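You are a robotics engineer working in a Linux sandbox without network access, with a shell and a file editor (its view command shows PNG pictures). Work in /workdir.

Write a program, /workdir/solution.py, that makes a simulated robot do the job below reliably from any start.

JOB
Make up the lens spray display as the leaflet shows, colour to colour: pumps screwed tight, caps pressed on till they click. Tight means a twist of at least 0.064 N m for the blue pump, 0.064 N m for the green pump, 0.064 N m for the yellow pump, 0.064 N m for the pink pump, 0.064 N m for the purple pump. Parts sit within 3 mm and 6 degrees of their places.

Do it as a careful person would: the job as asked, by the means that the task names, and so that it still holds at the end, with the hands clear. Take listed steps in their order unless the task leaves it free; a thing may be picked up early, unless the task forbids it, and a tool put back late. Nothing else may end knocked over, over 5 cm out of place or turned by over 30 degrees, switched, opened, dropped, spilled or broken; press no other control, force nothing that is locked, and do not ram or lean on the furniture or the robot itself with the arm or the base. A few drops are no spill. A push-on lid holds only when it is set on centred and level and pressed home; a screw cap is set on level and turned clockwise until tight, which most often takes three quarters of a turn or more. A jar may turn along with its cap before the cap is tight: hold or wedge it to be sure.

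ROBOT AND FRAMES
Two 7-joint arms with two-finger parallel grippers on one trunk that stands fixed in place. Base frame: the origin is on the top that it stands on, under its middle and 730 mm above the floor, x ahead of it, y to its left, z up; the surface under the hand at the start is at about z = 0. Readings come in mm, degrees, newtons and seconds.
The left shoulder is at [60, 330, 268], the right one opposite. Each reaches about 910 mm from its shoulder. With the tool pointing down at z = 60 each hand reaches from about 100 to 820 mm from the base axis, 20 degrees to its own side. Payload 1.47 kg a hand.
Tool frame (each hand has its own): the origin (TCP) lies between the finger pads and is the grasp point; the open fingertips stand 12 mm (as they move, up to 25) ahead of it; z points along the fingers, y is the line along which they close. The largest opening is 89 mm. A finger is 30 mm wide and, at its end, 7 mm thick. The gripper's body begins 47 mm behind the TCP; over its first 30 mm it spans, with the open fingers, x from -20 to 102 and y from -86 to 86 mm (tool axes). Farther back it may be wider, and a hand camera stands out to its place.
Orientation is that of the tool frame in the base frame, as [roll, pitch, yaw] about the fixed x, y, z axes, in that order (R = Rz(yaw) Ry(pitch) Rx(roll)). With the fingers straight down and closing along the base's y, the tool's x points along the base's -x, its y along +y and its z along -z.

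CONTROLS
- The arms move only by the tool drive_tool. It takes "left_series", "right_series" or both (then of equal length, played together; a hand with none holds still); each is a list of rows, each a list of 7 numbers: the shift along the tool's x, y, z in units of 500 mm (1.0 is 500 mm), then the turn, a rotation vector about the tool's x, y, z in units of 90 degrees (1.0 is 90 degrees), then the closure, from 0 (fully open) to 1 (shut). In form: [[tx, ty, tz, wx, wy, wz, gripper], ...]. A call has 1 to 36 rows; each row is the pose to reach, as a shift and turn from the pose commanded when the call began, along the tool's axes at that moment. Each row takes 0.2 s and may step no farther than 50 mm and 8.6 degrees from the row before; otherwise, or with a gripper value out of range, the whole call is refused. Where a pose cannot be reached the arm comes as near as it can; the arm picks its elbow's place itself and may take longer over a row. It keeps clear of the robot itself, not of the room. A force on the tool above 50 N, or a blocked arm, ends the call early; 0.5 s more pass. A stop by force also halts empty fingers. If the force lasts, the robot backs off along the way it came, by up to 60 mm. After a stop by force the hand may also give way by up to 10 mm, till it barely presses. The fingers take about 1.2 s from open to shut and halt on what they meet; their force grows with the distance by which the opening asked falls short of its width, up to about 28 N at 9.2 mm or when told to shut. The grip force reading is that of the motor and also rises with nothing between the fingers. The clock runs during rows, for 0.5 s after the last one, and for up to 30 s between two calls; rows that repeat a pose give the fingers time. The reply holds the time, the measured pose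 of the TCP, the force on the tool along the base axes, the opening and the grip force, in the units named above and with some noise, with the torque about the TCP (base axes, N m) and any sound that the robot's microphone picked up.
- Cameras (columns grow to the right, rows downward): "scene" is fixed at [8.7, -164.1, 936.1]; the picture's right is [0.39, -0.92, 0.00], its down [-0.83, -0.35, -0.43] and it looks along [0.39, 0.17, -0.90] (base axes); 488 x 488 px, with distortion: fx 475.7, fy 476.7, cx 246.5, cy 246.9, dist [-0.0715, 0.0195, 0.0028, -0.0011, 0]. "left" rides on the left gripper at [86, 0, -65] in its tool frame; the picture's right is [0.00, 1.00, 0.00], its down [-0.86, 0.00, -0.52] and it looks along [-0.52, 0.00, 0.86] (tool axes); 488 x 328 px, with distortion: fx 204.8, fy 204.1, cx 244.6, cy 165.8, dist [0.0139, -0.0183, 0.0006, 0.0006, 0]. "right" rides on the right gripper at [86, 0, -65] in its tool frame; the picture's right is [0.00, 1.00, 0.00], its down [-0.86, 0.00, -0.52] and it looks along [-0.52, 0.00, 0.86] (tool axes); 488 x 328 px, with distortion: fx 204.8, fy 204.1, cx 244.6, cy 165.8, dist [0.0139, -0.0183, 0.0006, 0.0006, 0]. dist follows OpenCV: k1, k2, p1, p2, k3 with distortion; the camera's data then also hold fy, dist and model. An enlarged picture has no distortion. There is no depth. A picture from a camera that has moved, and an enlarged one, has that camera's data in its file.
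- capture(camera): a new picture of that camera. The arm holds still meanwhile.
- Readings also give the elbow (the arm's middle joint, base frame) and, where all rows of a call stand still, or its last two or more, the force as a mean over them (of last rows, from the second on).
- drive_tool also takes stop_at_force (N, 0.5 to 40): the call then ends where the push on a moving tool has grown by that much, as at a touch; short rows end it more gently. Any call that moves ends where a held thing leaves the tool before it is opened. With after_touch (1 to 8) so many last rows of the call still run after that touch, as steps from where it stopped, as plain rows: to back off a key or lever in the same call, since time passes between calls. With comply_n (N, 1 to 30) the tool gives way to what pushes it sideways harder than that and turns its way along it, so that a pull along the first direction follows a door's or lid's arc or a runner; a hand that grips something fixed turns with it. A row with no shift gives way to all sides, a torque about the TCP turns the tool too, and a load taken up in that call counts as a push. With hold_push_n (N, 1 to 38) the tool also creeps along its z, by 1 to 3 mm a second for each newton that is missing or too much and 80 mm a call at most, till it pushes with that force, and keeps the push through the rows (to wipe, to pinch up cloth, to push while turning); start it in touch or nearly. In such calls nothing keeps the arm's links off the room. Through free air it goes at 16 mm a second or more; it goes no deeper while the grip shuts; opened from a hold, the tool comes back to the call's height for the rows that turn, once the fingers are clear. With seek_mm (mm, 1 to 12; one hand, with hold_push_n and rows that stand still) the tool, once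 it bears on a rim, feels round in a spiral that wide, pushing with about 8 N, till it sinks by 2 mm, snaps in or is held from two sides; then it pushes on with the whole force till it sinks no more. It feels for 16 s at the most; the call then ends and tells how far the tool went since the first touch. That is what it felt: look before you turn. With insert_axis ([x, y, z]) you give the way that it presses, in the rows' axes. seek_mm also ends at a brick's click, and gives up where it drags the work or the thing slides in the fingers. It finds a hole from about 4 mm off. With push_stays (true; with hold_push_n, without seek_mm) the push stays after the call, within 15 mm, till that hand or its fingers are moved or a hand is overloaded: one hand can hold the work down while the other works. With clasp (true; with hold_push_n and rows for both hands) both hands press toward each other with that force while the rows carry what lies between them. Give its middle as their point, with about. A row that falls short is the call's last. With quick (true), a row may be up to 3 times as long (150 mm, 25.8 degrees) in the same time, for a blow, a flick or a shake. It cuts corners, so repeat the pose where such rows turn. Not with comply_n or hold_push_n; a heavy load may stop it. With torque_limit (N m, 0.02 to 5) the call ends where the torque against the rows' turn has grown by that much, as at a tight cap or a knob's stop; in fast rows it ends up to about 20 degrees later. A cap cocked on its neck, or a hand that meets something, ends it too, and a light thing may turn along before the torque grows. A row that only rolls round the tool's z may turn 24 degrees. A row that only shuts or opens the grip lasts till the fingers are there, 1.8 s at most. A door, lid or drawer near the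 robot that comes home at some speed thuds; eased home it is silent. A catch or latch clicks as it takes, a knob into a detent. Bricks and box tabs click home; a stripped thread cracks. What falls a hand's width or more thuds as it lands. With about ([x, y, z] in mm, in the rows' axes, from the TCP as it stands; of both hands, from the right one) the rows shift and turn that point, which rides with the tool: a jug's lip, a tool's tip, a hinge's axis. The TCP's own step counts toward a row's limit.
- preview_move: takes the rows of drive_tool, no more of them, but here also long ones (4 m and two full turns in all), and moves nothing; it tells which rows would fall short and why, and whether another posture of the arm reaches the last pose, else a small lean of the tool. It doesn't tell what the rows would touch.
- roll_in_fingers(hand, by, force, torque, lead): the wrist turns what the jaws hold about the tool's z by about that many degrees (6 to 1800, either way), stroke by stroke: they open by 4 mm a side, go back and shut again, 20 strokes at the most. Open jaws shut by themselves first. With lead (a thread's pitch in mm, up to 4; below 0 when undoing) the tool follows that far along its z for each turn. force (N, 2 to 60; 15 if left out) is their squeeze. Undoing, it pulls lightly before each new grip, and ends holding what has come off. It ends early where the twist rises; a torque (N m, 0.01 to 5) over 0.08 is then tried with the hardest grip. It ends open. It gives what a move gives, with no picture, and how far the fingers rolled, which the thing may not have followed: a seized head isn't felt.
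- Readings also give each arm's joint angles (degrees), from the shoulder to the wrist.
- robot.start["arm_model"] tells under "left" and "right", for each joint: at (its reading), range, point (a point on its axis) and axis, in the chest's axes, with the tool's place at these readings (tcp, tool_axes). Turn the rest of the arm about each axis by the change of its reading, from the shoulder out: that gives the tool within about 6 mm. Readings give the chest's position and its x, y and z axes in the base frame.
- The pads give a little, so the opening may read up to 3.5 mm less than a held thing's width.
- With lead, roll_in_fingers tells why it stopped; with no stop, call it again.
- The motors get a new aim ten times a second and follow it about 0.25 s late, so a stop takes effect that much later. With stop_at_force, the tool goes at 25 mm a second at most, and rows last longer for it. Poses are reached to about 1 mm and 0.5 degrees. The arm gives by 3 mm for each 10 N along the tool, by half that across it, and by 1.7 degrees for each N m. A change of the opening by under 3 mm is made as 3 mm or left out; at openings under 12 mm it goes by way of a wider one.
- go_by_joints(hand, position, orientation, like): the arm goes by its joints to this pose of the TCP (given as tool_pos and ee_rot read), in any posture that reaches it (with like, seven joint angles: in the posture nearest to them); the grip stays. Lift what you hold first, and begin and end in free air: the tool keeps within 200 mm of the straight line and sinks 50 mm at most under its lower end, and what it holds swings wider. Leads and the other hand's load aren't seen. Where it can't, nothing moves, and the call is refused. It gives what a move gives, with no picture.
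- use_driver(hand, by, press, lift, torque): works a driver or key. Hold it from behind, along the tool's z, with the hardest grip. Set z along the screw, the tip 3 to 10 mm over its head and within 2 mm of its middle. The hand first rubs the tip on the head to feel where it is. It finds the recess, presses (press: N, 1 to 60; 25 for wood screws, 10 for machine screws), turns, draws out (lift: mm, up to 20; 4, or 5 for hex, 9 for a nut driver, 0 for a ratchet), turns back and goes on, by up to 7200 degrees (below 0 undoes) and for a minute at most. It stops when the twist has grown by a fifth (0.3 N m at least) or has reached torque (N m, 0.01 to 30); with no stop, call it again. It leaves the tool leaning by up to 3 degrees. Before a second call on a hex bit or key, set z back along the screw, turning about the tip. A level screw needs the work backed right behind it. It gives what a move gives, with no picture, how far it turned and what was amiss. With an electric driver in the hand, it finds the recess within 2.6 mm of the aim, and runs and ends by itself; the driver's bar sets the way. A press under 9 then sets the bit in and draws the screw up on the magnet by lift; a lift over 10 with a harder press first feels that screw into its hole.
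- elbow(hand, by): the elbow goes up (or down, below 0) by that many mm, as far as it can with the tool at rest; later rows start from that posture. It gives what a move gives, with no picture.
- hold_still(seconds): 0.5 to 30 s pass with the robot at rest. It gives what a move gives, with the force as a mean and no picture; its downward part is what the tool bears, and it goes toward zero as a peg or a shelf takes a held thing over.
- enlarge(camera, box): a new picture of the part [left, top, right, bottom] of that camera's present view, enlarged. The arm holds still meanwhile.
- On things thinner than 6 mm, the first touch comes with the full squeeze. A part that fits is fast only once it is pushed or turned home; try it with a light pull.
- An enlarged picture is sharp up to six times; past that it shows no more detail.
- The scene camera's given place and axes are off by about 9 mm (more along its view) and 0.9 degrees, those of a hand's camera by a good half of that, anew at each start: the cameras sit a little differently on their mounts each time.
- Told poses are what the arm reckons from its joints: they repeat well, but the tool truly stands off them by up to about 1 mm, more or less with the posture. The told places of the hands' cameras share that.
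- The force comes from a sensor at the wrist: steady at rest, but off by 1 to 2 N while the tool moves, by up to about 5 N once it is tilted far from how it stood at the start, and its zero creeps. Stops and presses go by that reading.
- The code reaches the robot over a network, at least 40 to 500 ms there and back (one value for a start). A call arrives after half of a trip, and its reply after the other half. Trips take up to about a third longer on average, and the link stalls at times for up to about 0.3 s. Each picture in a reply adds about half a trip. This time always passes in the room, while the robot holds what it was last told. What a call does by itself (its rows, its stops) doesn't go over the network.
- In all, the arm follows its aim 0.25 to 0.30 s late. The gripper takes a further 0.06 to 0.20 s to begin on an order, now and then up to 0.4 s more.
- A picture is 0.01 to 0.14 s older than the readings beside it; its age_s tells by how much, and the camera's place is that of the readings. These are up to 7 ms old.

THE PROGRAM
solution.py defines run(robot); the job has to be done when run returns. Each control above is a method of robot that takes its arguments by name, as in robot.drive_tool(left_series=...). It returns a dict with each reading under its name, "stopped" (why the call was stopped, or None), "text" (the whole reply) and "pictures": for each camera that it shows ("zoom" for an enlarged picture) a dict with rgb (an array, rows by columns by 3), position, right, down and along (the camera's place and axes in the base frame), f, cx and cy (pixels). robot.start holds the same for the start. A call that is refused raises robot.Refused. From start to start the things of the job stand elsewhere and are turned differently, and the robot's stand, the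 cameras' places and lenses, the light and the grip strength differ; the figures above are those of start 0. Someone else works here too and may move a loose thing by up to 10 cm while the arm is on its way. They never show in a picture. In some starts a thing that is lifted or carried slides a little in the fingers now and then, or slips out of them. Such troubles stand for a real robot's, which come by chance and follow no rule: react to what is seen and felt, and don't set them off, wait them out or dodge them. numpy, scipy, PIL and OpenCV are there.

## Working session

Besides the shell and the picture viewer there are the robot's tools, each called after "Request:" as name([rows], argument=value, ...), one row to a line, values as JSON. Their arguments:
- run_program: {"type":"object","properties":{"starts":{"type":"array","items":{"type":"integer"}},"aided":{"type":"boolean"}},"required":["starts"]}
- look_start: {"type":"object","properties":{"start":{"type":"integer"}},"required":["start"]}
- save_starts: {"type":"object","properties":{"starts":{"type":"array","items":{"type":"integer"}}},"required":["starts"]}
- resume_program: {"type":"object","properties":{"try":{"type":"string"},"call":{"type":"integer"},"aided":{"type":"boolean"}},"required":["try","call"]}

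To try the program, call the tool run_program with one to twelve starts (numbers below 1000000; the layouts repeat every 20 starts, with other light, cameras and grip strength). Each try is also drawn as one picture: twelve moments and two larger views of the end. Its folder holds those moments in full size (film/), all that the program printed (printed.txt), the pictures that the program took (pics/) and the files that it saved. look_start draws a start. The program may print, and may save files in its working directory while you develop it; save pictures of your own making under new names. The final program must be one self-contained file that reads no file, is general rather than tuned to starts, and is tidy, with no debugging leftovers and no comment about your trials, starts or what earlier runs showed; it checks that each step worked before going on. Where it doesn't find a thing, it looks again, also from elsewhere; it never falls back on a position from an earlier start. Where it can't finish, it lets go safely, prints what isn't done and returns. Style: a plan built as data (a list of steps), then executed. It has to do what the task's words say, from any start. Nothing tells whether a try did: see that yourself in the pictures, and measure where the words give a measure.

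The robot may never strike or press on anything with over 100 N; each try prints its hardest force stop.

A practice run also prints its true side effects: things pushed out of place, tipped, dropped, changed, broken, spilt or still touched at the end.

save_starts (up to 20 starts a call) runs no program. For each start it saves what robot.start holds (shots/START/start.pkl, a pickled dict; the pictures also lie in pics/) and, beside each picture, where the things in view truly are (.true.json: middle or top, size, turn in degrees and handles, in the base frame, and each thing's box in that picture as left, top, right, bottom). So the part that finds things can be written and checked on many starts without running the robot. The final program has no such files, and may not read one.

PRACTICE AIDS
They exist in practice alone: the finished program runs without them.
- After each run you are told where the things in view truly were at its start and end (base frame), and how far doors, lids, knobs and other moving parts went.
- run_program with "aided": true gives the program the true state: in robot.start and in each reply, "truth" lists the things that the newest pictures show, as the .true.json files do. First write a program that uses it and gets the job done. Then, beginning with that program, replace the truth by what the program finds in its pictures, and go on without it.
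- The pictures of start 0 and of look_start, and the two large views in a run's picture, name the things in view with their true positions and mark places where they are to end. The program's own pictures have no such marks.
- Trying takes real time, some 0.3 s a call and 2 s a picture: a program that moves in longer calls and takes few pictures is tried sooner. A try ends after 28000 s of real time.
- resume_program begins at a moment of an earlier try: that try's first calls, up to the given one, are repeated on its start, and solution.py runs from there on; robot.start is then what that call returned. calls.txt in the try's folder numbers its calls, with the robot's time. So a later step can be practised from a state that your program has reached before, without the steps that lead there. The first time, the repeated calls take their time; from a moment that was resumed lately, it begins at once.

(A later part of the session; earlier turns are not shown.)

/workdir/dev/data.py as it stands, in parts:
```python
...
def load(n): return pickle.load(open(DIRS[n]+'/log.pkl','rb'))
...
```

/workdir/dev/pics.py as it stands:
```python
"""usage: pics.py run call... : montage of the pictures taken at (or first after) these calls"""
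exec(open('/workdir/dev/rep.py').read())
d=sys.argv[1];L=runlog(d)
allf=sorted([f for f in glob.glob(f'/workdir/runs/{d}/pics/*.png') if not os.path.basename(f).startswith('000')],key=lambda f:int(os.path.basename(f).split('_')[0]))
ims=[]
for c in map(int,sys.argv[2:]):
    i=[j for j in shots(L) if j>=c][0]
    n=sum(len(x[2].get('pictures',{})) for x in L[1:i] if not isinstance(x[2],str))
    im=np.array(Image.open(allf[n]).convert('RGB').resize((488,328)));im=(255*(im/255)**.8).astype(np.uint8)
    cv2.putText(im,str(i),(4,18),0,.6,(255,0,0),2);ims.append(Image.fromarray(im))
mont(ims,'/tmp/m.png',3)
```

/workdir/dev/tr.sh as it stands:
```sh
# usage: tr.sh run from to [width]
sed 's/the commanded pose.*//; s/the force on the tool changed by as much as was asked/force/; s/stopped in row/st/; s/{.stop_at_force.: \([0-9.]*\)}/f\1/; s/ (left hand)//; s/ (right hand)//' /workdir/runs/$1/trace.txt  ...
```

Request:
run_program(starts=[97,84,85,86,87,88,89,90,91,92,93,94])

```text
start 97: the program ran to its end; ended at 1106 s after 552 calls; force stops 0; side effects: none; picture: runs/034_start97/film.png
truly, at the start (base frame, mm): counter block middle [376.0, -64.0, 14.0], turned -90.0 degrees; blue bottle middle [203.0, 74.0, 39.0], turned -10.0 degrees; green bottle middle [261.0, 21.0, 39.0], turned 171.0 degrees; yellow bottle middle [376.0, 146.0, 39.0], turned -55.0 degrees; pink bottle middle [276.0, -129.0, 39.0], turned 72.0 degrees; purple bottle middle [167.0, 220.0, 39.0], turned -170.0 degrees; header card middle [380.0, -303.0, 83.0], turned 0.0 degrees; blue pump middle [544.0, -250.0, 12.0], turned 97.0 degrees; blue cap middle [230.0, -42.0, 12.0], turned 38.0 degrees; green cap middle [308.0, 80.0, 12.0], turned -10.0 degrees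; yellow pump middle [443.0, 220.0, 12.0], turned 23.0 degrees; pink pump middle [498.0, 122.0, 12.0], turned 102.0 degrees; pink cap middle [294.0, -40.0, 12.0], turned 104.0 degrees; purple pump middle [310.0, -245.0, 12.0], turned -171.0 degrees; purple cap middle [314.0, 159.0, 12.0], turned 162.0 degrees; pump holder middle [505.0, -80.0, 28.0], turned -90.0 degrees
truly, at the end (base frame, mm): counter block middle [374.0, -60.0, 14.0], turned -90.0 degrees; blue bottle middle [363.0, 40.0, 47.0], turned -180.0 degrees; green bottle middle [363.0, -10.0, 47.0], turned 1.0 degrees; yellow bottle middle [362.0, -60.0, 47.0], turned -90.0 degrees; pink bottle middle [362.0, -110.0, 47.0], turned 0.0 degrees; purple bottle middle [362.0, -160.0, 47.0], turned 0.0 degrees; header card middle [400.0, -59.0, 88.0], turned 90.0 degrees; blue pump middle [363.0, 40.0, 67.0], turned 107.0 degrees; blue cap middle [363.0, 40.0, 102.0], turned 135.0 degrees; green pump middle [363.0, -10.0, 67.0], turned -59.0 degrees; green cap middle [363.0, -10.0, 102.0], turned 133.0 degrees; yellow pump middle [362.0, -60.0, 67.0], turned -180.0 degrees; yellow cap middle [362.0, -60.0, 102.0], turned 136.0 degrees; pink pump middle [362.0, -110.0, 67.0], turned -44.0 degrees; pink cap middle [362.0, -110.0, 102.0], turned -148.0 degrees; purple pump middle [362.0, -160.0, 67.0], turned 133.0 degrees
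 385  762.9 !! press cap (yellow cap) : the fingers did not shut on the yellow cap as they should
 386  764.4 search ['yellow cap']
 398  779.6   watch yellow cap 0.55 6 [ -43.3   66.3   10.   120.    14.5 -120. ]  
 448  877.9 laid aside yellow cap
 483  973.5 !! press cap (yellow cap) : the yellow cap does not go into its place
 484  975.1 unload yellow cap
The display is made up.
calls 552 t 1106.3 cpu 85 seeks 4

start 84: the program ran to its end; ended at 1140 s after 492 calls; force stops 0; side effects: none; picture: runs/034_start84/film.png
truly, at the start (base frame, mm): counter block middle [330.0, 20.0, 14.0], turned -90.0 degrees; blue bottle middle [465.0, 310.0, 39.0], turned -60.0 degrees; green bottle middle [229.0, 186.0, 39.0], turned 128.0 degrees; yellow bottle middle [225.0, 315.0, 39.0], turned -72.0 degrees; pink bottle middle [395.0, 315.0, 39.0], turned 44.0 degrees; purple bottle middle [35.0, 213.0, 39.0], turned -88.0 degrees; header card middle [355.0, -241.0, 83.0], turned 31.0 degrees; blue pump middle [329.0, 219.0, 11.0], turned 113.0 degrees; blue cap middle [65.0, 71.0, 12.0], turned -33.0 degrees; green pump middle [425.0, -111.0, 12.0], turned 146.0 degrees; green cap middle [400.0, -11.0, 12.0], turned 70.0 degrees; yellow pump middle [467.0, 220.0, 12.0], turned -97.0 degrees; yellow cap middle [179.0, -162.0, 12.0], turned -48.0 degrees; pink pump middle [386.0, 232.0, 11.0], turned -9.0 degrees; pink cap middle [239.0, 54.0, 12.0], turned -45.0 degrees; purple pump middle [499.0, 44.0, 12.0], turned 90.0 degrees
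truly, at the end (base frame, mm): counter block middle [329.0, 23.0, 14.0], turned -90.0 degrees; blue bottle middle [318.0, 123.0, 47.0], turned -180.0 degrees; green bottle middle [317.0, 72.0, 47.0], turned 0.0 degrees; yellow bottle middle [317.0, 23.0, 47.0], turned -180.0 degrees; pink bottle middle [317.0, -27.0, 47.0], turned 0.0 degrees; purple bottle middle [316.0, -77.0, 47.0], turned 91.0 degrees; header card middle [356.0, 23.0, 88.0], turned 90.0 degrees; blue pump middle [318.0, 123.0, 67.0], turned -149.0 degrees; blue cap middle [318.0, 123.0, 102.0], turned 63.0 degrees; green pump middle [317.0, 72.0, 67.0], turned 77.0 degrees; green cap middle [317.0, 72.0, 102.0], turned -82.0 degrees; yellow pump middle [317.0, 23.0, 67.0], turned 169.0 degrees; yellow cap middle [317.0, 23.0, 102.0], turned 91.0 degrees; pink pump middle [317.0, -27.0, 67.0], turned 146.0 degrees; pink cap middle [317.0, -27.0, 102.0], turned -62.0 degrees; purple pump middle [316.0, -77.0, 67.0], turned -179.0 degrees
 259  598.2 slide [ 8. 20.]
 313  728.1 slide [-31.1  -7.5]
 450 1047.5 slide [ 22.2 -12.6]
 488 1125.1   top 0.82 0.20 None
The display is made up.
calls 492 t 1139.6 cpu 100 seeks 3

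start 85: the program ran to its end; ended at 903 s after 471 calls; force stops 0; side effects: none; picture: runs/034_start85/film.png
truly, at the start (base frame, mm): counter block middle [380.0, 20.0, 14.0], turned -90.0 degrees; blue bottle middle [399.0, 271.0, 39.0], turned 64.0 degrees; green bottle middle [323.0, 291.0, 39.0], turned 85.0 degrees; yellow bottle middle [296.0, 82.0, 39.0], turned -170.0 degrees; pink bottle middle [260.0, 280.0, 39.0], turned -81.0 degrees; purple bottle middle [480.0, 207.0, 39.0], turned -59.0 degrees; header card middle [343.0, -235.0, 83.0], turned -31.0 degrees; blue pump middle [468.0, 12.0, 12.0], turned -88.0 degrees; blue cap middle [189.0, 48.0, 12.0], turned 18.0 degrees; green pump middle [258.0, -11.0, 12.0], turned -36.0 degrees; green cap middle [189.0, -86.0, 12.0], turned -73.0 degrees; yellow pump middle [492.0, 280.0, 12.0], turned -158.0 degrees; yellow cap middle [165.0, 100.0, 12.0], turned 13.0 degrees; pink pump middle [371.0, 212.0, 12.0], turned -20.0 degrees; pink cap middle [448.0, 131.0, 12.0], turned 65.0 degrees; purple pump middle [269.0, 158.0, 12.0], turned 138.0 degrees
truly, at the end (base frame, mm): counter block middle [380.0, 20.0, 14.0], turned -90.0 degrees; blue bottle middle [368.0, 120.0, 47.0], turned -89.0 degrees; green bottle middle [368.0, 70.0, 47.0], turned 91.0 degrees; yellow bottle middle [367.0, 20.0, 47.0], turned 91.0 degrees; pink bottle middle [368.0, -30.0, 47.0], turned -179.0 degrees; purple bottle middle [368.0, -80.0, 47.0], turned -180.0 degrees; header card middle [407.0, 21.0, 88.0], turned -90.0 degrees; blue pump middle [368.0, 120.0, 67.0], turned 92.0 degrees; blue cap middle [368.0, 120.0, 102.0], turned 3.0 degrees; green pump middle [368.0, 70.0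, 67.0], turned 92.0 degrees; green cap middle [368.0, 70.0, 102.0], turned 159.0 degrees; yellow pump middle [367.0, 20.0, 67.0], turned -44.0 degrees; yellow cap middle [367.0, 20.0, 102.0], turned -123.0 degrees; pink pump middle [368.0, -30.0, 67.0], turned -164.0 degrees; pink cap middle [368.0, -30.0, 102.0], turned 7.0 degrees; purple pump middle [368.0, -80.0, 67.0], turned 180.0 degrees
 294  567.0 slide [48.  -0.1]
 429  826.4 slide [-48.6  -1.6]
 467  890.5   top 0.93 0.08 None
The display is made up.
calls 471 t 902.5 cpu 84 seeks 2

start 86: the program ran to its end; ended at 886 s after 481 calls; force stops 0; side effects: none; picture: runs/034_start86/film.png
truly, at the start (base frame, mm): counter block middle [287.0, 33.0, 14.0], turned -82.0 degrees; blue bottle middle [102.0, 81.0, 39.0], turned -53.0 degrees; green bottle middle [165.0, 146.0, 39.0], turned -54.0 degrees; yellow bottle middle [392.0, 145.0, 39.0], turned -7.0 degrees; pink bottle middle [458.0, 324.0, 39.0], turned -140.0 degrees; purple bottle middle [233.0, 244.0, 39.0], turned 4.0 degrees; header card middle [315.0, -243.0, 83.0], turned 2.0 degrees; blue pump middle [494.0, 201.0, 12.0], turned 97.0 degrees; blue cap middle [384.0, 90.0, 12.0], turned 137.0 degrees; green pump middle [497.0, 114.0, 11.0], turned -20.0 degrees; green cap middle [178.0, -63.0, 12.0], turned 90.0 degrees; yellow pump middle [177.0, 67.0, 12.0], turned -130.0 degrees; yellow cap middle [440.0, -176.0, 12.0], turned -112.0 degrees; pink pump middle [417.0, 213.0, 12.0], turned 24.0 degrees; pink cap middle [90.0, -14.0, 12.0], turned 38.0 degrees; purple pump middle [464.0, -138.0, 11.0], turned -82.0 degrees
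truly, at the end (base frame, mm): counter block middle [286.0, 33.0, 14.0], turned -82.0 degrees; blue bottle middle [261.0, 130.0, 47.0], turned -171.0 degrees; green bottle middle [267.0, 81.0, 47.0], turned 98.0 degrees; yellow bottle middle [274.0, 32.0, 47.0], turned -82.0 degrees; pink bottle middle [281.0, -18.0, 47.0], turned 98.0 degrees; purple bottle middle [288.0, -68.0, 47.0], turned 97.0 degrees; header card middle [312.0, 38.0, 88.0], turned 98.0 degrees; blue pump middle [261.0, 130.0, 67.0], turned -172.0 degrees; blue cap middle [261.0, 130.0, 102.0], turned 143.0 degrees; green pump middle [267.0, 81.0, 67.0], turned -154.0 degrees; green cap middle [267.0, 81.0, 102.0], turned -121.0 degrees; yellow pump middle [274.0, 32.0, 67.0], turned -111.0 degrees; yellow cap middle [274.0, 32.0, 102.0], turned 31.0 degrees; pink pump middle [281.0, -18.0, 67.0], turned -128.0 degrees; pink cap middle [281.0, -18.0, 102.0], turned -125.0 degrees; purple pump middle [288.0, -68.0, 67.0], turned 9.0 degrees
 253  459.9 slide [-24.   0.]
 436  803.0 slide [23.7 -1.3]
 477  872.1   top 0.94 0.09 None
The display is made up.
calls 481 t 886.3 cpu 86 seeks 1

start 87: the program ran to its end; ended at 1055 s after 463 calls; force stops 0; side effects: none; picture: runs/034_start87/film.png
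truly, at the start (base frame, mm): counter block middle [348.0, -13.0, 14.0], turned -99.0 degrees; blue bottle middle [327.0, 263.0, 39.0], turned 31.0 degrees; green bottle middle [247.0, 228.0, 39.0], turned 174.0 degrees; yellow bottle middle [253.0, 113.0, 39.0], turned 8.0 degrees; pink bottle middle [524.0, 270.0, 39.0], turned 47.0 degrees; purple bottle middle [444.0, 312.0, 39.0], turned -160.0 degrees; header card middle [355.0, -192.0, 83.0], turned 2.0 degrees; blue pump middle [352.0, -284.0, 12.0], turned -171.0 degrees; blue cap middle [510.0, -158.0, 12.0], turned 151.0 degrees; green pump middle [454.0, 50.0, 12.0], turned -117.0 degrees; green cap middle [171.0, -116.0, 12.0], turned -96.0 degrees; yellow pump middle [227.0, -63.0, 12.0], turned 17.0 degrees; yellow cap middle [133.0, 136.0, 12.0], turned -140.0 degrees; pink pump middle [568.0, -167.0, 12.0], turned -93.0 degrees; pink cap middle [186.0, 123.0, 12.0], turned 52.0 degrees; purple pump middle [401.0, 194.0, 12.0], turned 164.0 degrees
truly, at the end (base frame, mm): counter block middle [346.0, -16.0, 14.0], turned -100.0 degrees; blue bottle middle [351.0, 85.0, 47.0], turned -100.0 degrees; green bottle middle [342.0, 35.0, 47.0], turned 80.0 degrees; yellow bottle middle [334.0, -14.0, 47.0], turned -99.0 degrees; pink bottle middle [325.0, -64.0, 47.0], turned 170.0 degrees; purple bottle middle [317.0, -113.0, 47.0], turned 170.0 degrees; header card middle [373.0, -20.0, 88.0], turned 80.0 degrees; blue pump middle [351.0, 85.0, 67.0], turned 169.0 degrees; blue cap middle [351.0, 85.0, 102.0], turned 159.0 degrees; green pump middle [342.0, 35.0, 67.0], turned -146.0 degrees; green cap middle [342.0, 35.0, 102.0], turned 71.0 degrees; yellow pump middle [334.0, -14.0, 67.0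], turned 140.0 degrees; yellow cap middle [334.0, -14.0, 102.0], turned -59.0 degrees; pink pump middle [325.0, -64.0, 67.0], turned -131.0 degrees; pink cap middle [325.0, -64.0, 102.0], turned -56.0 degrees; purple pump middle [317.0, -113.0, 67.0], turned 153.0 degrees
 459 1040.8   top 0.94 0.09 None
The display is made up.
calls 463 t 1055.0 cpu 74 seeks 4

start 88: the program ran to its end; ended at 1109 s after 474 calls; force stops 0; side effects: none; picture: runs/034_start88/film.png
truly, at the start (base frame, mm): counter block middle [336.0, -18.0, 14.0], turned 80.0 degrees; blue bottle middle [277.0, 159.0, 39.0], turned -56.0 degrees; green bottle middle [216.0, 45.0, 39.0], turned -68.0 degrees; yellow bottle middle [425.0, 292.0, 39.0], turned 169.0 degrees; pink bottle middle [179.0, 168.0, 39.0], turned 11.0 degrees; purple bottle middle [395.0, 192.0, 39.0], turned 155.0 degrees; header card middle [345.0, -217.0, 83.0], turned -2.0 degrees; blue pump middle [479.0, 26.0, 49.0], turned -74.0 degrees; blue cap middle [442.0, 74.0, 12.0], turned -125.0 degrees; green pump middle [222.0, -33.0, 12.0], turned -58.0 degrees; green cap middle [91.0, 186.0, 12.0], turned -6.0 degrees; yellow pump middle [441.0, -82.0, 12.0], turned -34.0 degrees; yellow cap middle [479.0, -161.0, 12.0], turned -22.0 degrees; pink pump middle [325.0, 276.0, 12.0], turned 155.0 degrees; pink cap middle [111.0, 27.0, 12.0], turned -170.0 degrees; purple pump middle [496.0, 232.0, 12.0], turned 136.0 degrees
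truly, at the end (base frame, mm): counter block middle [336.0, -18.0, 14.0], turned 80.0 degrees; blue bottle middle [330.0, -118.0, 47.0], turned 80.0 degrees; green bottle middle [340.0, -69.0, 47.0], turned -9.0 degrees; yellow bottle middle [348.0, -20.0, 47.0], turned 172.0 degrees; pink bottle middle [356.0, 29.0, 47.0], turned -10.0 degrees; purple bottle middle [365.0, 79.0, 47.0], turned -99.0 degrees; header card middle [309.0, -14.0, 88.0], turned -100.0 degrees; blue pump middle [330.0, -118.0, 67.0], turned 55.0 degrees; blue cap middle [330.0, -118.0, 102.0], turned -116.0 degrees; green pump middle [340.0, -69.0, 67.0], turned -26.0 degrees; green cap middle [340.0, -69.0, 102.0], turned 42.0 degrees; yellow pump middle [348.0, -20.0, 67.0], turned -78.0 degrees; yellow cap middle [348.0, -20.0, 102.0], turned 62.0 degrees; pink pump middle [356.0, 29.0, 67.0], turned 60.0 degrees; pink cap middle [356.0, 29.0, 102.0], turned -170.0 degrees; purple pump middle [365.0, 79.0, 67.0], turned 34.0 degrees
 313  729.0 laid aside yellow pump
 470 1097.5   top 0.95 0.34 None
The display is made up.
calls 474 t 1109.2 cpu 101 seeks 1

start 89: the program ran to its end; ended at 1021 s after 525 calls; force stops 0; side effects: none; picture: runs/034_start89/film.png
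truly, at the start (base frame, mm): counter block middle [337.0, 64.0, 14.0], turned -85.0 degrees; blue bottle middle [249.0, 211.0, 39.0], turned 134.0 degrees; green bottle middle [89.0, 241.0, 39.0], turned 87.0 degrees; yellow bottle middle [237.0, -37.0, 39.0], turned 15.0 degrees; pink bottle middle [174.0, 172.0, 39.0], turned 127.0 degrees; purple bottle middle [368.0, 244.0, 39.0], turned -120.0 degrees; header card middle [426.0, -215.0, 83.0], turned -3.0 degrees; blue pump middle [492.0, -147.0, 12.0], turned -26.0 degrees; blue cap middle [264.0, -199.0, 12.0], turned 173.0 degrees; green pump middle [495.0, 122.0, 12.0], turned 81.0 degrees; green cap middle [214.0, -158.0, 12.0], turned -55.0 degrees; yellow pump middle [423.0, -144.0, 12.0], turned -152.0 degrees; yellow cap middle [233.0, 60.0, 12.0], turned -104.0 degrees; pink pump middle [448.0, 242.0, 12.0], turned -88.0 degrees; pink cap middle [358.0, -111.0, 12.0], turned 15.0 degrees; purple pump middle [127.0, -29.0, 12.0], turned -21.0 degrees
truly, at the end (base frame, mm): counter block middle [336.0, 63.0, 14.0], turned -85.0 degrees; blue bottle middle [316.0, 161.0, 47.0], turned 6.0 degrees; green bottle middle [320.0, 111.0, 47.0], turned 96.0 degrees; yellow bottle middle [324.0, 62.0, 47.0], turned -84.0 degrees; pink bottle middle [329.0, 12.0, 47.0], turned 95.0 degrees; purple bottle middle [333.0, -38.0, 47.0], turned -175.0 degrees; header card middle [363.0, 66.0, 88.0], turned -85.0 degrees; blue pump middle [316.0, 161.0, 67.0], turned -172.0 degrees; blue cap middle [316.0, 161.0, 102.0], turned 125.0 degrees; green pump middle [320.0, 111.0, 67.0], turned -173.0 degrees; green cap middle [320.0, 111.0, 102.0], turned -65.0 degrees; yellow pump middle [324.0, 62.0, 67.0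], turned 156.0 degrees; yellow cap middle [324.0, 62.0, 102.0], turned -110.0 degrees; pink pump middle [329.0, 12.0, 67.0], turned -160.0 degrees; pink cap middle [329.0, 12.0, 102.0], turned -146.0 degrees; purple pump middle [333.0, -38.0, 67.0], turned -131.0 degrees
 136  255.4 !! fit pump (blue pump) : the hand did not get down to the blue pump
 137  257.0 search ['blue pump']
 319  623.7 slide [-24.  -20.1]
 455  890.1 slide [22.  21.3]
 503  971.7   top 0.88 1.48 None
 512  988.2   top 0.93 1.56 None
The display is made up.
calls 525 t 1021.2 cpu 89 seeks 3

start 90: the program ran to its end; ended at 942 s after 464 calls; force stops 0; side effects: none; picture: runs/034_start90/film.png
truly, at the start (base frame, mm): counter block middle [360.0, -65.0, 14.0], turned -89.0 degrees; blue bottle middle [321.0, 156.0, 39.0], turned 178.0 degrees; green bottle middle [267.0, 115.0, 39.0], turned -92.0 degrees; yellow bottle middle [395.0, 150.0, 39.0], turned 6.0 degrees; pink bottle middle [276.0, 24.0, 39.0], turned -165.0 degrees; purple bottle middle [90.0, 91.0, 39.0], turned -98.0 degrees; header card middle [379.0, -350.0, 83.0], turned 1.0 degrees; blue pump middle [446.0, -123.0, 12.0], turned 85.0 degrees; blue cap middle [232.0, -231.0, 12.0], turned 72.0 degrees; green pump middle [386.0, -258.0, 12.0], turned -178.0 degrees; green cap middle [287.0, -68.0, 12.0], turned 99.0 degrees; yellow pump middle [445.0, 19.0, 12.0], turned 71.0 degrees; yellow cap middle [108.0, -75.0, 12.0], turned -155.0 degrees; pink pump middle [450.0, 119.0, 12.0], turned 95.0 degrees; pink cap middle [160.0, 9.0, 12.0], turned 127.0 degrees; purple pump middle [523.0, -311.0, 12.0], turned 89.0 degrees
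truly, at the end (base frame, mm): counter block middle [361.0, -66.0, 14.0], turned -89.0 degrees; blue bottle middle [348.0, 34.0, 47.0], turned 92.0 degrees; green bottle middle [348.0, -16.0, 47.0], turned -179.0 degrees; yellow bottle middle [349.0, -66.0, 47.0], turned 1.0 degrees; pink bottle middle [350.0, -116.0, 47.0], turned 91.0 degrees; purple bottle middle [351.0, -166.0, 47.0], turned 91.0 degrees; header card middle [388.0, -65.0, 88.0], turned 90.0 degrees; blue pump middle [348.0, 34.0, 67.0], turned -28.0 degrees; blue cap middle [348.0, 34.0, 102.0], turned 45.0 degrees; green pump middle [348.0, -16.0, 67.0], turned 2.0 degrees; green cap middle [348.0, -16.0, 102.0], turned -147.0 degrees; yellow pump middle [349.0, -66.0, 67.0], turned -178.0 degrees; yellow cap middle [349.0, -66.0, 102.0], turned 144.0 degrees; pink pump middle [350.0, -116.0, 67.0], turned 10.0 degrees; pink cap middle [350.0, -116.0, 102.0], turned 18.0 degrees; purple pump middle [351.0, -166.0, 67.0], turned -13.0 degrees
 460  928.9   top 0.93 0.21 None
The display is made up.
calls 464 t 942.1 cpu 89 seeks 3

start 91: the program ran to its end; ended at 1025 s after 586 calls; force stops 0; side effects: none; picture: runs/034_start91/film.png
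truly, at the start (base frame, mm): counter block middle [300.0, 57.0, 14.0], turned -91.0 degrees; blue bottle middle [256.0, 294.0, 39.0], turned -61.0 degrees; green bottle middle [170.0, -27.0, 39.0], turned 71.0 degrees; yellow bottle middle [394.0, 297.0, 39.0], turned 97.0 degrees; pink bottle middle [46.0, 238.0, 39.0], turned -43.0 degrees; purple bottle middle [88.0, 160.0, 39.0], turned -178.0 degrees; header card middle [336.0, -217.0, 83.0], turned 0.0 degrees; blue pump middle [337.0, -128.0, 12.0], turned -84.0 degrees; blue cap middle [227.0, 241.0, 12.0], turned 121.0 degrees; green pump middle [379.0, -306.0, 12.0], turned -56.0 degrees; green cap middle [211.0, -111.0, 12.0], turned 176.0 degrees; yellow pump middle [152.0, 103.0, 12.0], turned 17.0 degrees; yellow cap middle [307.0, 268.0, 12.0], turned 26.0 degrees; pink pump middle [141.0, 235.0, 12.0], turned -171.0 degrees; pink cap middle [224.0, -4.0, 12.0], turned 1.0 degrees; purple pump middle [411.0, 176.0, 12.0], turned -19.0 degrees
truly, at the end (base frame, mm): counter block middle [300.0, 57.0, 14.0], turned -92.0 degrees; blue bottle middle [292.0, 158.0, 47.0], turned -91.0 degrees; green bottle middle [290.0, 107.0, 47.0], turned -92.0 degrees; yellow bottle middle [288.0, 57.0, 47.0], turned 88.0 degrees; pink bottle middle [46.0, 238.0, 39.0], turned -43.0 degrees; purple bottle middle [284.0, -42.0, 47.0], turned -1.0 degrees; header card middle [326.0, 57.0, 88.0], turned 88.0 degrees; blue pump middle [292.0, 158.0, 67.0], turned -179.0 degrees; blue cap middle [292.0, 158.0, 102.0], turned 36.0 degrees; green pump middle [290.0, 107.0, 67.0], turned -46.0 degrees; green cap middle [290.0, 107.0, 102.0], turned -16.0 degrees; yellow pump middle [288.0, 57.0, 67.0], turned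 179.0 degrees; yellow cap middle [288.0, 57.0, 102.0], turned 121.0 degrees; pink pump middle [141.0, 235.0, 12.0], turned -171.0 degrees; pink cap middle [224.0, -4.0, 12.0], turned 1.0 degrees; purple pump middle [284.0, -42.0, 67.0], turned 90.0 degrees
  94  164.2 !! seat bottle (pink bottle) : the hand did not get down to the pink bottle
  95  166.0 search ['pink bottle']
 128  212.3 !! seat bottle (pink bottle) : the hand did not get down to the pink bottle
 129  214.0 search ['pink bottle']
 138  222.3   watch pink bottle 0.22 6 [ 0.  0.  0. -0. -0. -0.] LOST 
 147  238.1 !! seat bottle (pink bottle) : the hand did not get down to the pink bottle
Not done: seat bottle (pink bottle), since the hand did not get down to the pink bottle.
Not done: fit pump (pink pump), since its bottle is not in its pocket.
Not done: press cap (pink cap), since its pump is not screwed on.
calls 586 t 1024.6 cpu 93 seeks 0

start 92: the program ran to its end; ended at 931 s after 499 calls; force stops 0; side effects: none; picture: runs/034_start92/film.png
truly, at the start (base frame, mm): counter block middle [413.0, -85.0, 14.0], turned -89.0 degrees; blue bottle middle [384.0, 135.0, 39.0], turned 97.0 degrees; green bottle middle [302.0, 109.0, 39.0], turned 82.0 degrees; yellow bottle middle [476.0, 235.0, 39.0], turned -10.0 degrees; pink bottle middle [323.0, 34.0, 39.0], turned -87.0 degrees; purple bottle middle [193.0, 215.0, 39.0], turned -27.0 degrees; header card middle [272.0, -308.0, 83.0], turned -3.0 degrees; blue pump middle [511.0, -280.0, 12.0], turned 162.0 degrees; blue cap middle [159.0, -140.0, 12.0], turned 162.0 degrees; green pump middle [555.0, 77.0, 12.0], turned -123.0 degrees; green cap middle [478.0, 154.0, 12.0], turned -14.0 degrees; yellow pump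 middle [294.0, -152.0, 12.0], turned -125.0 degrees; yellow cap middle [223.0, 64.0, 12.0], turned 129.0 degrees; pink pump middle [547.0, -42.0, 12.0], turned -103.0 degrees; pink cap middle [238.0, -56.0, 12.0], turned -131.0 degrees; purple pump middle [176.0, 38.0, 12.0], turned 114.0 degrees
truly, at the end (base frame, mm): counter block middle [413.0, -85.0, 14.0], turned -90.0 degrees; blue bottle middle [400.0, 15.0, 47.0], turned 2.0 degrees; green bottle middle [400.0, -35.0, 47.0], turned -89.0 degrees; yellow bottle middle [401.0, -86.0, 47.0], turned 1.0 degrees; pink bottle middle [401.0, -135.0, 47.0], turned -179.0 degrees; purple bottle middle [402.0, -185.0, 47.0], turned -89.0 degrees; header card middle [440.0, -84.0, 88.0], turned -90.0 degrees; blue pump middle [400.0, 15.0, 67.0], turned -148.0 degrees; blue cap middle [400.0, 15.0, 102.0], turned 80.0 degrees; green pump middle [400.0, -35.0, 67.0], turned 18.0 degrees; green cap middle [400.0, -35.0, 102.0], turned -177.0 degrees; yellow pump middle [401.0, -86.0, 67.0], turned -174.0 degrees; yellow cap middle [401.0, -86.0, 102.0], turned 70.0 degrees; pink pump middle [401.0, -135.0, 67.0], turned 151.0 degrees; pink cap middle [401.0, -135.0, 102.0], turned -57.0 degrees; purple pump middle [402.0, -185.0, 67.0], turned -77.0 degrees
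 269  495.3 laid aside green pump
 313  582.5 slide [ -15.7 -160. ]
 331  613.1 !! fit pump (pink pump) : the pink pump is not where it was
 458  853.5 slide [ 16.7 158.4]
 495  919.8   top 0.89 0.25 None
The display is made up.
calls 499 t 931.5 cpu 108 seeks 1

start 93: the program ran to its end; ended at 897 s after 468 calls; force stops 0; side effects: none; picture: runs/034_start93/film.png
truly, at the start (base frame, mm): counter block middle [402.0, 15.0, 14.0], turned -93.0 degrees; blue bottle middle [324.0, 267.0, 39.0], turned 134.0 degrees; green bottle middle [502.0, 201.0, 39.0], turned -10.0 degrees; yellow bottle middle [166.0, 160.0, 39.0], turned 122.0 degrees; pink bottle middle [267.0, 261.0, 39.0], turned 161.0 degrees; purple bottle middle [498.0, 300.0, 39.0], turned -147.0 degrees; header card middle [396.0, -205.0, 83.0], turned -18.0 degrees; blue pump middle [316.0, -51.0, 12.0], turned -104.0 degrees; blue cap middle [294.0, 55.0, 12.0], turned 161.0 degrees; green pump middle [425.0, 217.0, 12.0], turned 109.0 degrees; green cap middle [240.0, -221.0, 12.0], turned 130.0 degrees; yellow pump middle [189.0, 52.0, 12.0], turned -40.0 degrees; yellow cap middle [262.0, 5.0, 12.0], turned 71.0 degrees; pink pump middle [339.0, 207.0, 12.0], turned -51.0 degrees; pink cap middle [233.0, -115.0, 12.0], turned 152.0 degrees; purple pump middle [143.0, -83.0, 12.0], turned 15.0 degrees
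truly, at the end (base frame, mm): counter block middle [402.0, 15.0, 14.0], turned -93.0 degrees; blue bottle middle [395.0, 116.0, 47.0], turned -2.0 degrees; green bottle middle [393.0, 65.0, 47.0], turned 177.0 degrees; yellow bottle middle [390.0, 16.0, 47.0], turned -92.0 degrees; pink bottle middle [387.0, -34.0, 47.0], turned 88.0 degrees; purple bottle middle [385.0, -84.0, 47.0], turned 87.0 degrees; header card middle [429.0, 15.0, 88.0], turned -93.0 degrees; blue pump middle [395.0, 116.0, 67.0], turned 89.0 degrees; blue cap middle [395.0, 116.0, 102.0], turned 48.0 degrees; green pump middle [393.0, 65.0, 67.0], turned -137.0 degrees; green cap middle [393.0, 65.0, 102.0], turned 150.0 degrees; yellow pump middle [390.0, 16.0, 67.0], turned -137.0 degrees; yellow cap middle [390.0, 16.0, 102.0], turned 45.0 degrees; pink pump middle [387.0, -34.0, 67.0], turned -152.0 degrees; pink cap middle [387.0, -34.0, 102.0], turned 130.0 degrees; purple pump middle [385.0, -84.0, 67.0], turned -48.0 degrees
 378  734.1 !! press cap (yellow cap) : the fingers did not shut on the yellow cap as they should
 379  735.5 search ['yellow cap']
 389  746.7   watch yellow cap 0.71 6 [ 56.1 -57.7   0.    0.    0.    6.9]  
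 464  885.4   top 0.94 0.28 None
The display is made up.
calls 468 t 897.4 cpu 86 seeks 1

start 94: the program ran to its end; ended at 1034 s after 490 calls; force stops 0; side effects: none; picture: runs/034_start94/film.png
truly, at the start (base frame, mm): counter block middle [395.0, -73.0, 14.0], turned -91.0 degrees; blue bottle middle [264.0, 138.0, 39.0], turned 72.0 degrees; green bottle middle [329.0, 149.0, 39.0], turned 38.0 degrees; yellow bottle middle [201.0, 142.0, 39.0], turned -149.0 degrees; pink bottle middle [214.0, 213.0, 39.0], turned -72.0 degrees; purple bottle middle [270.0, -167.0, 39.0], turned -73.0 degrees; header card middle [334.0, -247.0, 83.0], turned 4.0 degrees; blue pump middle [257.0, -4.0, 12.0], turned 12.0 degrees; blue cap middle [296.0, 199.0, 12.0], turned 48.0 degrees; green pump middle [488.0, 120.0, 12.0], turned 45.0 degrees; green cap middle [424.0, 155.0, 12.0], turned 164.0 degrees; yellow pump middle [491.0, -292.0, 12.0], turned 80.0 degrees; yellow cap middle [363.0, 89.0, 12.0], turned -74.0 degrees; pink pump middle [540.0, 52.0, 12.0], turned -82.0 degrees; pink cap middle [544.0, -269.0, 12.0], turned 67.0 degrees; purple pump middle [388.0, -369.0, 12.0], turned -28.0 degrees
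truly, at the end (base frame, mm): counter block middle [391.0, -68.0, 14.0], turned -92.0 degrees; blue bottle middle [383.0, 32.0, 47.0], turned -91.0 degrees; green bottle middle [381.0, -18.0, 47.0], turned -2.0 degrees; yellow bottle middle [379.0, -68.0, 47.0], turned -2.0 degrees; pink bottle middle [377.0, -118.0, 47.0], turned 88.0 degrees; purple bottle middle [374.0, -168.0, 47.0], turned -2.0 degrees; header card middle [417.0, -69.0, 88.0], turned 87.0 degrees; blue pump middle [383.0, 32.0, 67.0], turned 147.0 degrees; blue cap middle [383.0, 32.0, 102.0], turned 147.0 degrees; green pump middle [381.0, -18.0, 67.0], turned 142.0 degrees; green cap middle [381.0, -18.0, 102.0], turned -71.0 degrees; yellow pump middle [379.0, -68.0, 67.0], turned 144.0 degrees; yellow cap middle [379.0, -68.0, 102.0], turned 7.0 degrees; pink pump middle [377.0, -118.0, 67.0], turned 178.0 degrees; pink cap middle [377.0, -118.0, 102.0], turned 98.0 degrees; purple pump middle [374.0, -168.0, 67.0], turned 129.0 degrees
 302  627.3 slide [-40.   -0.1]
 439  922.9 slide [37.2 -0.1]
 477 1003.0   top 0.92 3.14 None
 486 1020.5   top 0.94 0.14 None
The display is made up.
calls 490 t 1033.7 cpu 88 seeks 2
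```

```bash
cd /workdir; sh dev/tr.sh 034_start91 84 240 210 | grep -v "watch\|sight\|refind block" | head -60; python3 - <<'E'
import pickle
L=pickle.load(open('/workdir/runs/034_start91/log.pkl','rb'))
for i in range(86,96):
    a,k,r=L[i]
    if 'left_tool_pos' in r: print(i,a,r['left_tool_pos'],r['left_ee_rot'],r['left_joint angles'],r['left_elbow'],r['stopped'])
print(L[93][2]['text'])
E
python3 dev/pics.py 034_start91 91 92 125
```

```text
  84  151.0     l drive f3 [287.9  57.8  91.5] w 28.00 F [-0.2  0.3  0.1] M [0.02, 0.01, 0.0] ["st 6: force; 
  85  154.2     l drive f7 [287.9  57.7  73.2] w 28.00 F [-0.2  0.   0.7] M [0.09, 0.02, 0.02] ["st 13: force; 
  89  156.8   offset yellow bottle 0.79 0.93 None None
  89  156.8 STEP seat bottle (pink bottle) 1
  89  156.8 TAKE pink bottle left lean 30 30 at [ 46.6 238.4  -0. ]
  93  160.5   refind pink bottle 0.89 2 [ 0.9  0.2 -0.   0.  -0.   1.7]  
  94  164.2     l drive f5 [ 34.5 226.4 109.3] w 52.00 F [ 0.  -0.3  0. ] M [0.03, 0.0, 0.03] ["left hand out of reach, approached as far as the arm can: row 4 (row 4: the arm would meet the robot's body; short
  94  164.2 !! seat bottle (pink bottle) : the hand did not get down to the pink bottle
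  94  164.2 recover
  95  166.0 search ['pink bottle']
 104  174.5 STEP seat bottle (purple bottle) 1
 104  174.5 TAKE purple bottle left lean 20 20 at [ 88.5 160.7  -0. ]
 108  178.8   refind purple bottle 0.82 2 [-0.7 -1.1 -0.  -0.  -0.  -0.2]  
 109  184.0     l drive f5 [ 88.4 155.7  69.3] w 52.00 F [ 0.  -0.7  0. ] M [0.08, 0.0, 0.01] []
 110  185.7   gripped 28.40 [ 0.2  0.   0.2 -0.  -0.  -0. ]
 115  196.8     l drive f4 [286.3 -38.9 107. ] w 28.40 F [ 0.2 -0.5 -0.5] M [0.05, 0.03, -0.01] []
 118  200.7     l drive f3 [285.9 -39.   77.7] w 28.40 F [ 0.  -0.4  0.5] M [0.05, 0.02, 0.0] ["st 15: force; 
 122  203.5   offset purple bottle 0.62 -0.94 None None
 122  203.5 STEP seat bottle (pink bottle) 2
 122  203.5 TAKE pink bottle left lean 30 30 at [ 46. 238.  -0.]
 127  208.6   refind pink bottle 0.89 2 [ 1.6 -0.3 -0.   0.  -0.  -0.3]  
 128  212.3     l drive f5 [ 34.9 226.5 108.6] w 52.00 F [ 0.2 -0.5  0.3] M [0.05, 0.03, 0.04] ["left hand out of reach, approached as far as the arm can: row 4 (row 4: the arm would meet the robot's body; shor
 128  212.3 !! seat bottle (pink bottle) : the hand did not get down to the pink bottle
 128  212.3 recover
 129  214.0 search ['pink bottle']
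 142  230.2 STEP seat bottle (pink bottle) 3
 142  230.2 TAKE pink bottle left lean 30 30 at [ 46.4 238.2  -0. ]
 146  234.4   refind pink bottle 0.90 2 [ 1.1  0.2 -0.   0.  -0.  -0.3]  
 147  238.1     l drive f5 [ 35.2 225.8 108. ] w 52.00 F [ 0.1 -0.3  0.3] M [0.02, 0.01, 0.03] ["left hand out of reach, approached as far as the arm can: row 4 (row 4: the arm would meet the robot's body; shor
 147  238.1 !! seat bottle (pink bottle) : the hand did not get down to the pink bottle
 147  238.1 recover
 148  239.8 search ['pink bottle']
 150  241.2 REFUSED go_by_joints was refused: it found no way there; nothing moved
 163  260.6 STEP seat bottle (pink bottle) 4
 163  260.6 TAKE pink bottle left lean 30 30 at [ 46.6 238.2  -0. ]
 167  264.7   refind pink bottle 0.89 2 [ 1.1  0.5 -0.   0.  -0.   1. ]  
 168  268.4     l drive f5 [ 35.2 226.  108.4] w 52.00 F [ 0.1 -0.4  0.1] M [0.05, 0.01, 0.04] ["left hand out of reach, approached as far as the arm can: row 4 (row 4: the arm would meet the robot's body; shor
 168  268.4 !! seat bottle (pink bottle) : the hand did not get down to the pink bottle
 168  268.4 recover
 169  270.1 search ['pink bottle']
 171  271.6 REFUSED go_by_joints was refused: it found no way there; nothing moved
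 184  291.9 STEP seat bottle (pink bottle) 5
 184  291.9 TAKE pink bottle left lean 30 30 at [ 47.1 238.1  -0. ]
 188  296.1   refind pink bottle 0.89 2 [ 0.7  0.8 -0.   0.  -0.   1.3]  
 189  299.7     l drive f5 [ 35.2 226.6 108.4] w 52.00 F [ 0.1 -0.4  0.2] M [0.05, 0.02, 0.03] ["left hand out of reach, approached as far as the arm can: row 4 (row 4: the arm would meet the robot's body; shor
 189  299.7 !! seat bottle (pink bottle) : the hand did not get down to the pink bottle
 189  299.7 recover
 190  301.5 search ['pink bottle']
 192  302.9 REFUSED go_by_joints was refused: it found no way there; nothing moved
 205  322.6 STEP seat bottle (pink bottle) 6
 205  322.6 TAKE pink bottle left lean 30 30 at [ 46.4 238.2  -0. ]
 209  326.7   refind pink bottle 0.89 2 [ 1.1  0.  -0.   0.  -0.   0.7]  
 210  330.4     l drive f5 [ 35.  226.3 108.5] w 52.00 F [ 0.1 -0.5 -0.1] M [0.07, -0.01, 0.03] ["left hand out of reach, approached as far as the arm can: row 4 (row 4: the arm would meet the robot's body; sho
 210  330.4 !! seat bottle (pink bottle) : the hand did not get down to the pink bottle
 210  330.4 recover
 211  332.1 search ['pink bottle']
 213  333.8 REFUSED go_by_joints was refused: it found no way there; nothing moved
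 226  353.9 STEP seat bottle (pink bottle) 7
 226  353.9 TAKE pink bottle left lean 30 30 at [ 46.5 238.   -0. ]
 230  358.2   refind pink bottle 0.89 2 [ 1.1  0.6 -0.   0.  -0.   1.7]  
86 drive_tool [288.0, 57.8, 172.7] [-179.7, -0.1, -91.1] [66.3, -19.1, -15.6, 145.2, -6.6, 53.2, -35.7] [54.0, 380.0, 560.8] None
89 drive_tool [288.1, 57.5, 172.8] [-179.7, 0.0, -91.2] [66.3, -19.0, -15.6, 145.1, -6.5, 53.3, -35.7] [54.0, 378.9, 561.9] None
90 go_by_joints [34.4, 226.6, 169.5] [-179.7, 30.1, -134.9] [71.5, -67.7, 45.4, 163.9, 18.4, 98.1, -51.3] [-56.9, 561.9, 413.0] None
93 drive_tool [34.5, 226.4, 109.3] [179.6, 30.1, -133.5] [71.3, -61.4, 54.8, 170.0, 27.4, 87.1, -48.0] [-59.1, 546.0, 434.9] None
94 drive_tool [34.5, 227.1, 209.4] [179.8, 29.6, -133.5] [81.8, -60.3, 30.9, 159.1, 7.9, 101.3, -40.9] [0.1, 555.9, 451.9] None
95 drive_tool [34.5, 227.0, 209.2] [179.8, 29.7, -133.5] [81.7, -60.2, 31.0, 159.1, 7.9, 101.3, -40.9] [0.0, 556.2, 453.0] None
t: 164.2
left_tool_pos: [34.5, 226.4, 109.3]
left_ee_rot: [179.6, 30.1, -133.5]
left_contact_force: [0.0, -0.3, 0.0]
left_moment: [0.03, 0.0, 0.03]
left_gripper_width: 52.0
left_gripper_force: 0.0
left_joint angles: [71.3, -61.4, 54.8, 170.0, 27.4, 87.1, -48.0]
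left_elbow: [-59.1, 546.0, 434.9]
left hand out of reach, approached as far as the arm can: row 4 (row 4: the arm would meet the robot's body; short by 14.0 mm and 0.0 degrees)
right_tool_pos: [329.7, -326.6, 320.8]
right_ee_rot: [-179.9, -9.8, -90.0]
right_contact_force: [0.0, 0.3, 0.5]
right_moment: [-0.02, -0.01, -0.01]
right_gripper_width: 88.8
right_gripper_force: 0.0
right_joint angles: [34.2, -43.0, -16.5, 135.8, -20.3, 89.8, 113.1]
right_elbow: [-66.0, -433.9, 517.0]
left joints allow a turn about the tool's z of: [0.0, 0.0]
chest position: [0.1, -0.0, 268.3]
chest axes: [[1.0, 0.0, 0.0], [0.0, 1.0, 0.0], [0.0, 0.0, 1.0]]
```

View /tmp/m.png

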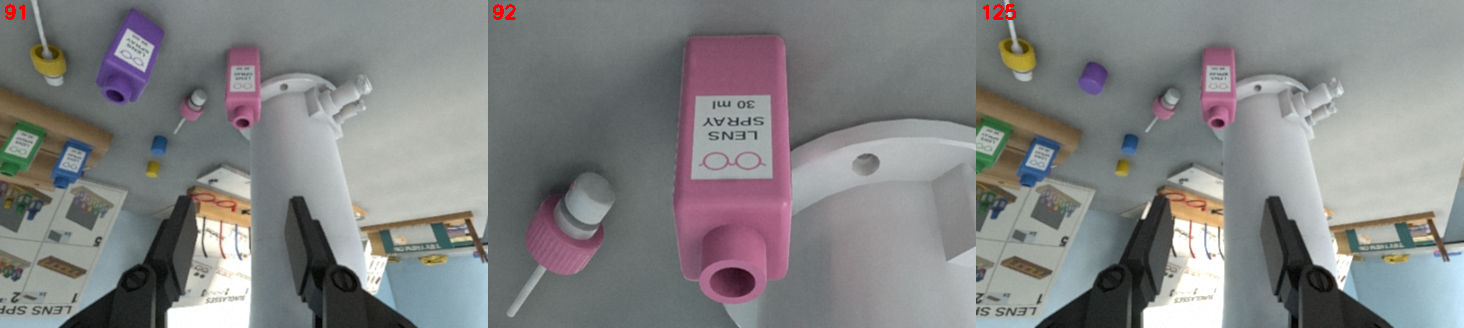

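```bash
cd /workdir; ls dev; ls runs | grep -E "start(11|31|51|71)$"; grep -H "TAKE pink bottle" runs/*start[135]1/trace.txt | cut -c1-120 | head; grep -H "would meet the robot" runs/*/trace.txt | grep -v 034_start91 | sed 's/w [0-9.]* F.*out of reach//' | cut -c6-200 | head -20
```

```text
alldry.sh
base.py
build.sh
data.py
dry.py
e1.py
e2.py
e3.py
e4.py
fake.py
fakeall.py
map.py
off.py
pics.py
rect.py
rep.py
replay.py
slides.py
slips.py
sub.py
t.py
tr.sh
trace.py
world.pkl
x_card.py
023_start31
027_start51
031_start71
027_start41/trace.txt: 152  327.4     l drive {'stop_at_force': 5} [130.4 244.3  97.5] , approached as far as the arm can: row 5 (row 5: the arm would meet the robot's body; short by 27.0 mm and 
027_start41/trace.txt: 160  344.5     l drive {'stop_at_force': 5} [136.7 253.2 112.2] , approached as far as the arm can: row 4 (row 4: the arm would meet the robot's body; short by 18.0 mm and 
027_start41/trace.txt: 168  359.9     l drive {'stop_at_force': 5} [129.3 246.5 104.1] , approached as far as the arm can: row 4 (row 4: the arm would meet the robot's body; short by 9.0 mm and 0
027_start41/trace.txt: 174  370.0     l drive {} [123.8 257.6 180. ] , approached as far as the arm can: row 11 (row 11: the arm would meet the robot's body; short by 3.0 mm and 6.0 degrees)"]
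027_start43/trace.txt:  98  181.9     l drive {'stop_at_force': 5} [153.6 269.  108.5] , approached as far as the arm can: row 4 (row 4: the arm would meet the robot's body; short by 14.0 mm and 
027_start43/trace.txt: 127  234.4     r drive {'stop_at_force': 5} [147.8 268.4 113.8] , approached as far as the arm can: row 4 (row 4: the arm would meet the robot's body; short by 20.0 mm and 
027_start43/trace.txt: 148  268.4     l drive {'stop_at_force': 5} [147.4 262.3 108.7] , approached as far as the arm can: row 4 (row 4: the arm would meet the robot's body; short by 14.0 mm and 
027_start43/trace.txt: 166  306.1     l drive {'stop_at_force': 5} [155.1 269.8 107. ] , approached as far as the arm can: row 4 (row 4: the arm would meet the robot's body; short by 13.0 mm and 
027_start49/trace.txt: 521 1307.5     l drive {'stop_at_force': 5} [160.  109.   85.3] , approached as far as the arm can: row 4 (row 4: the arm would meet the robot's body; short by 3.0 mm and 0
```

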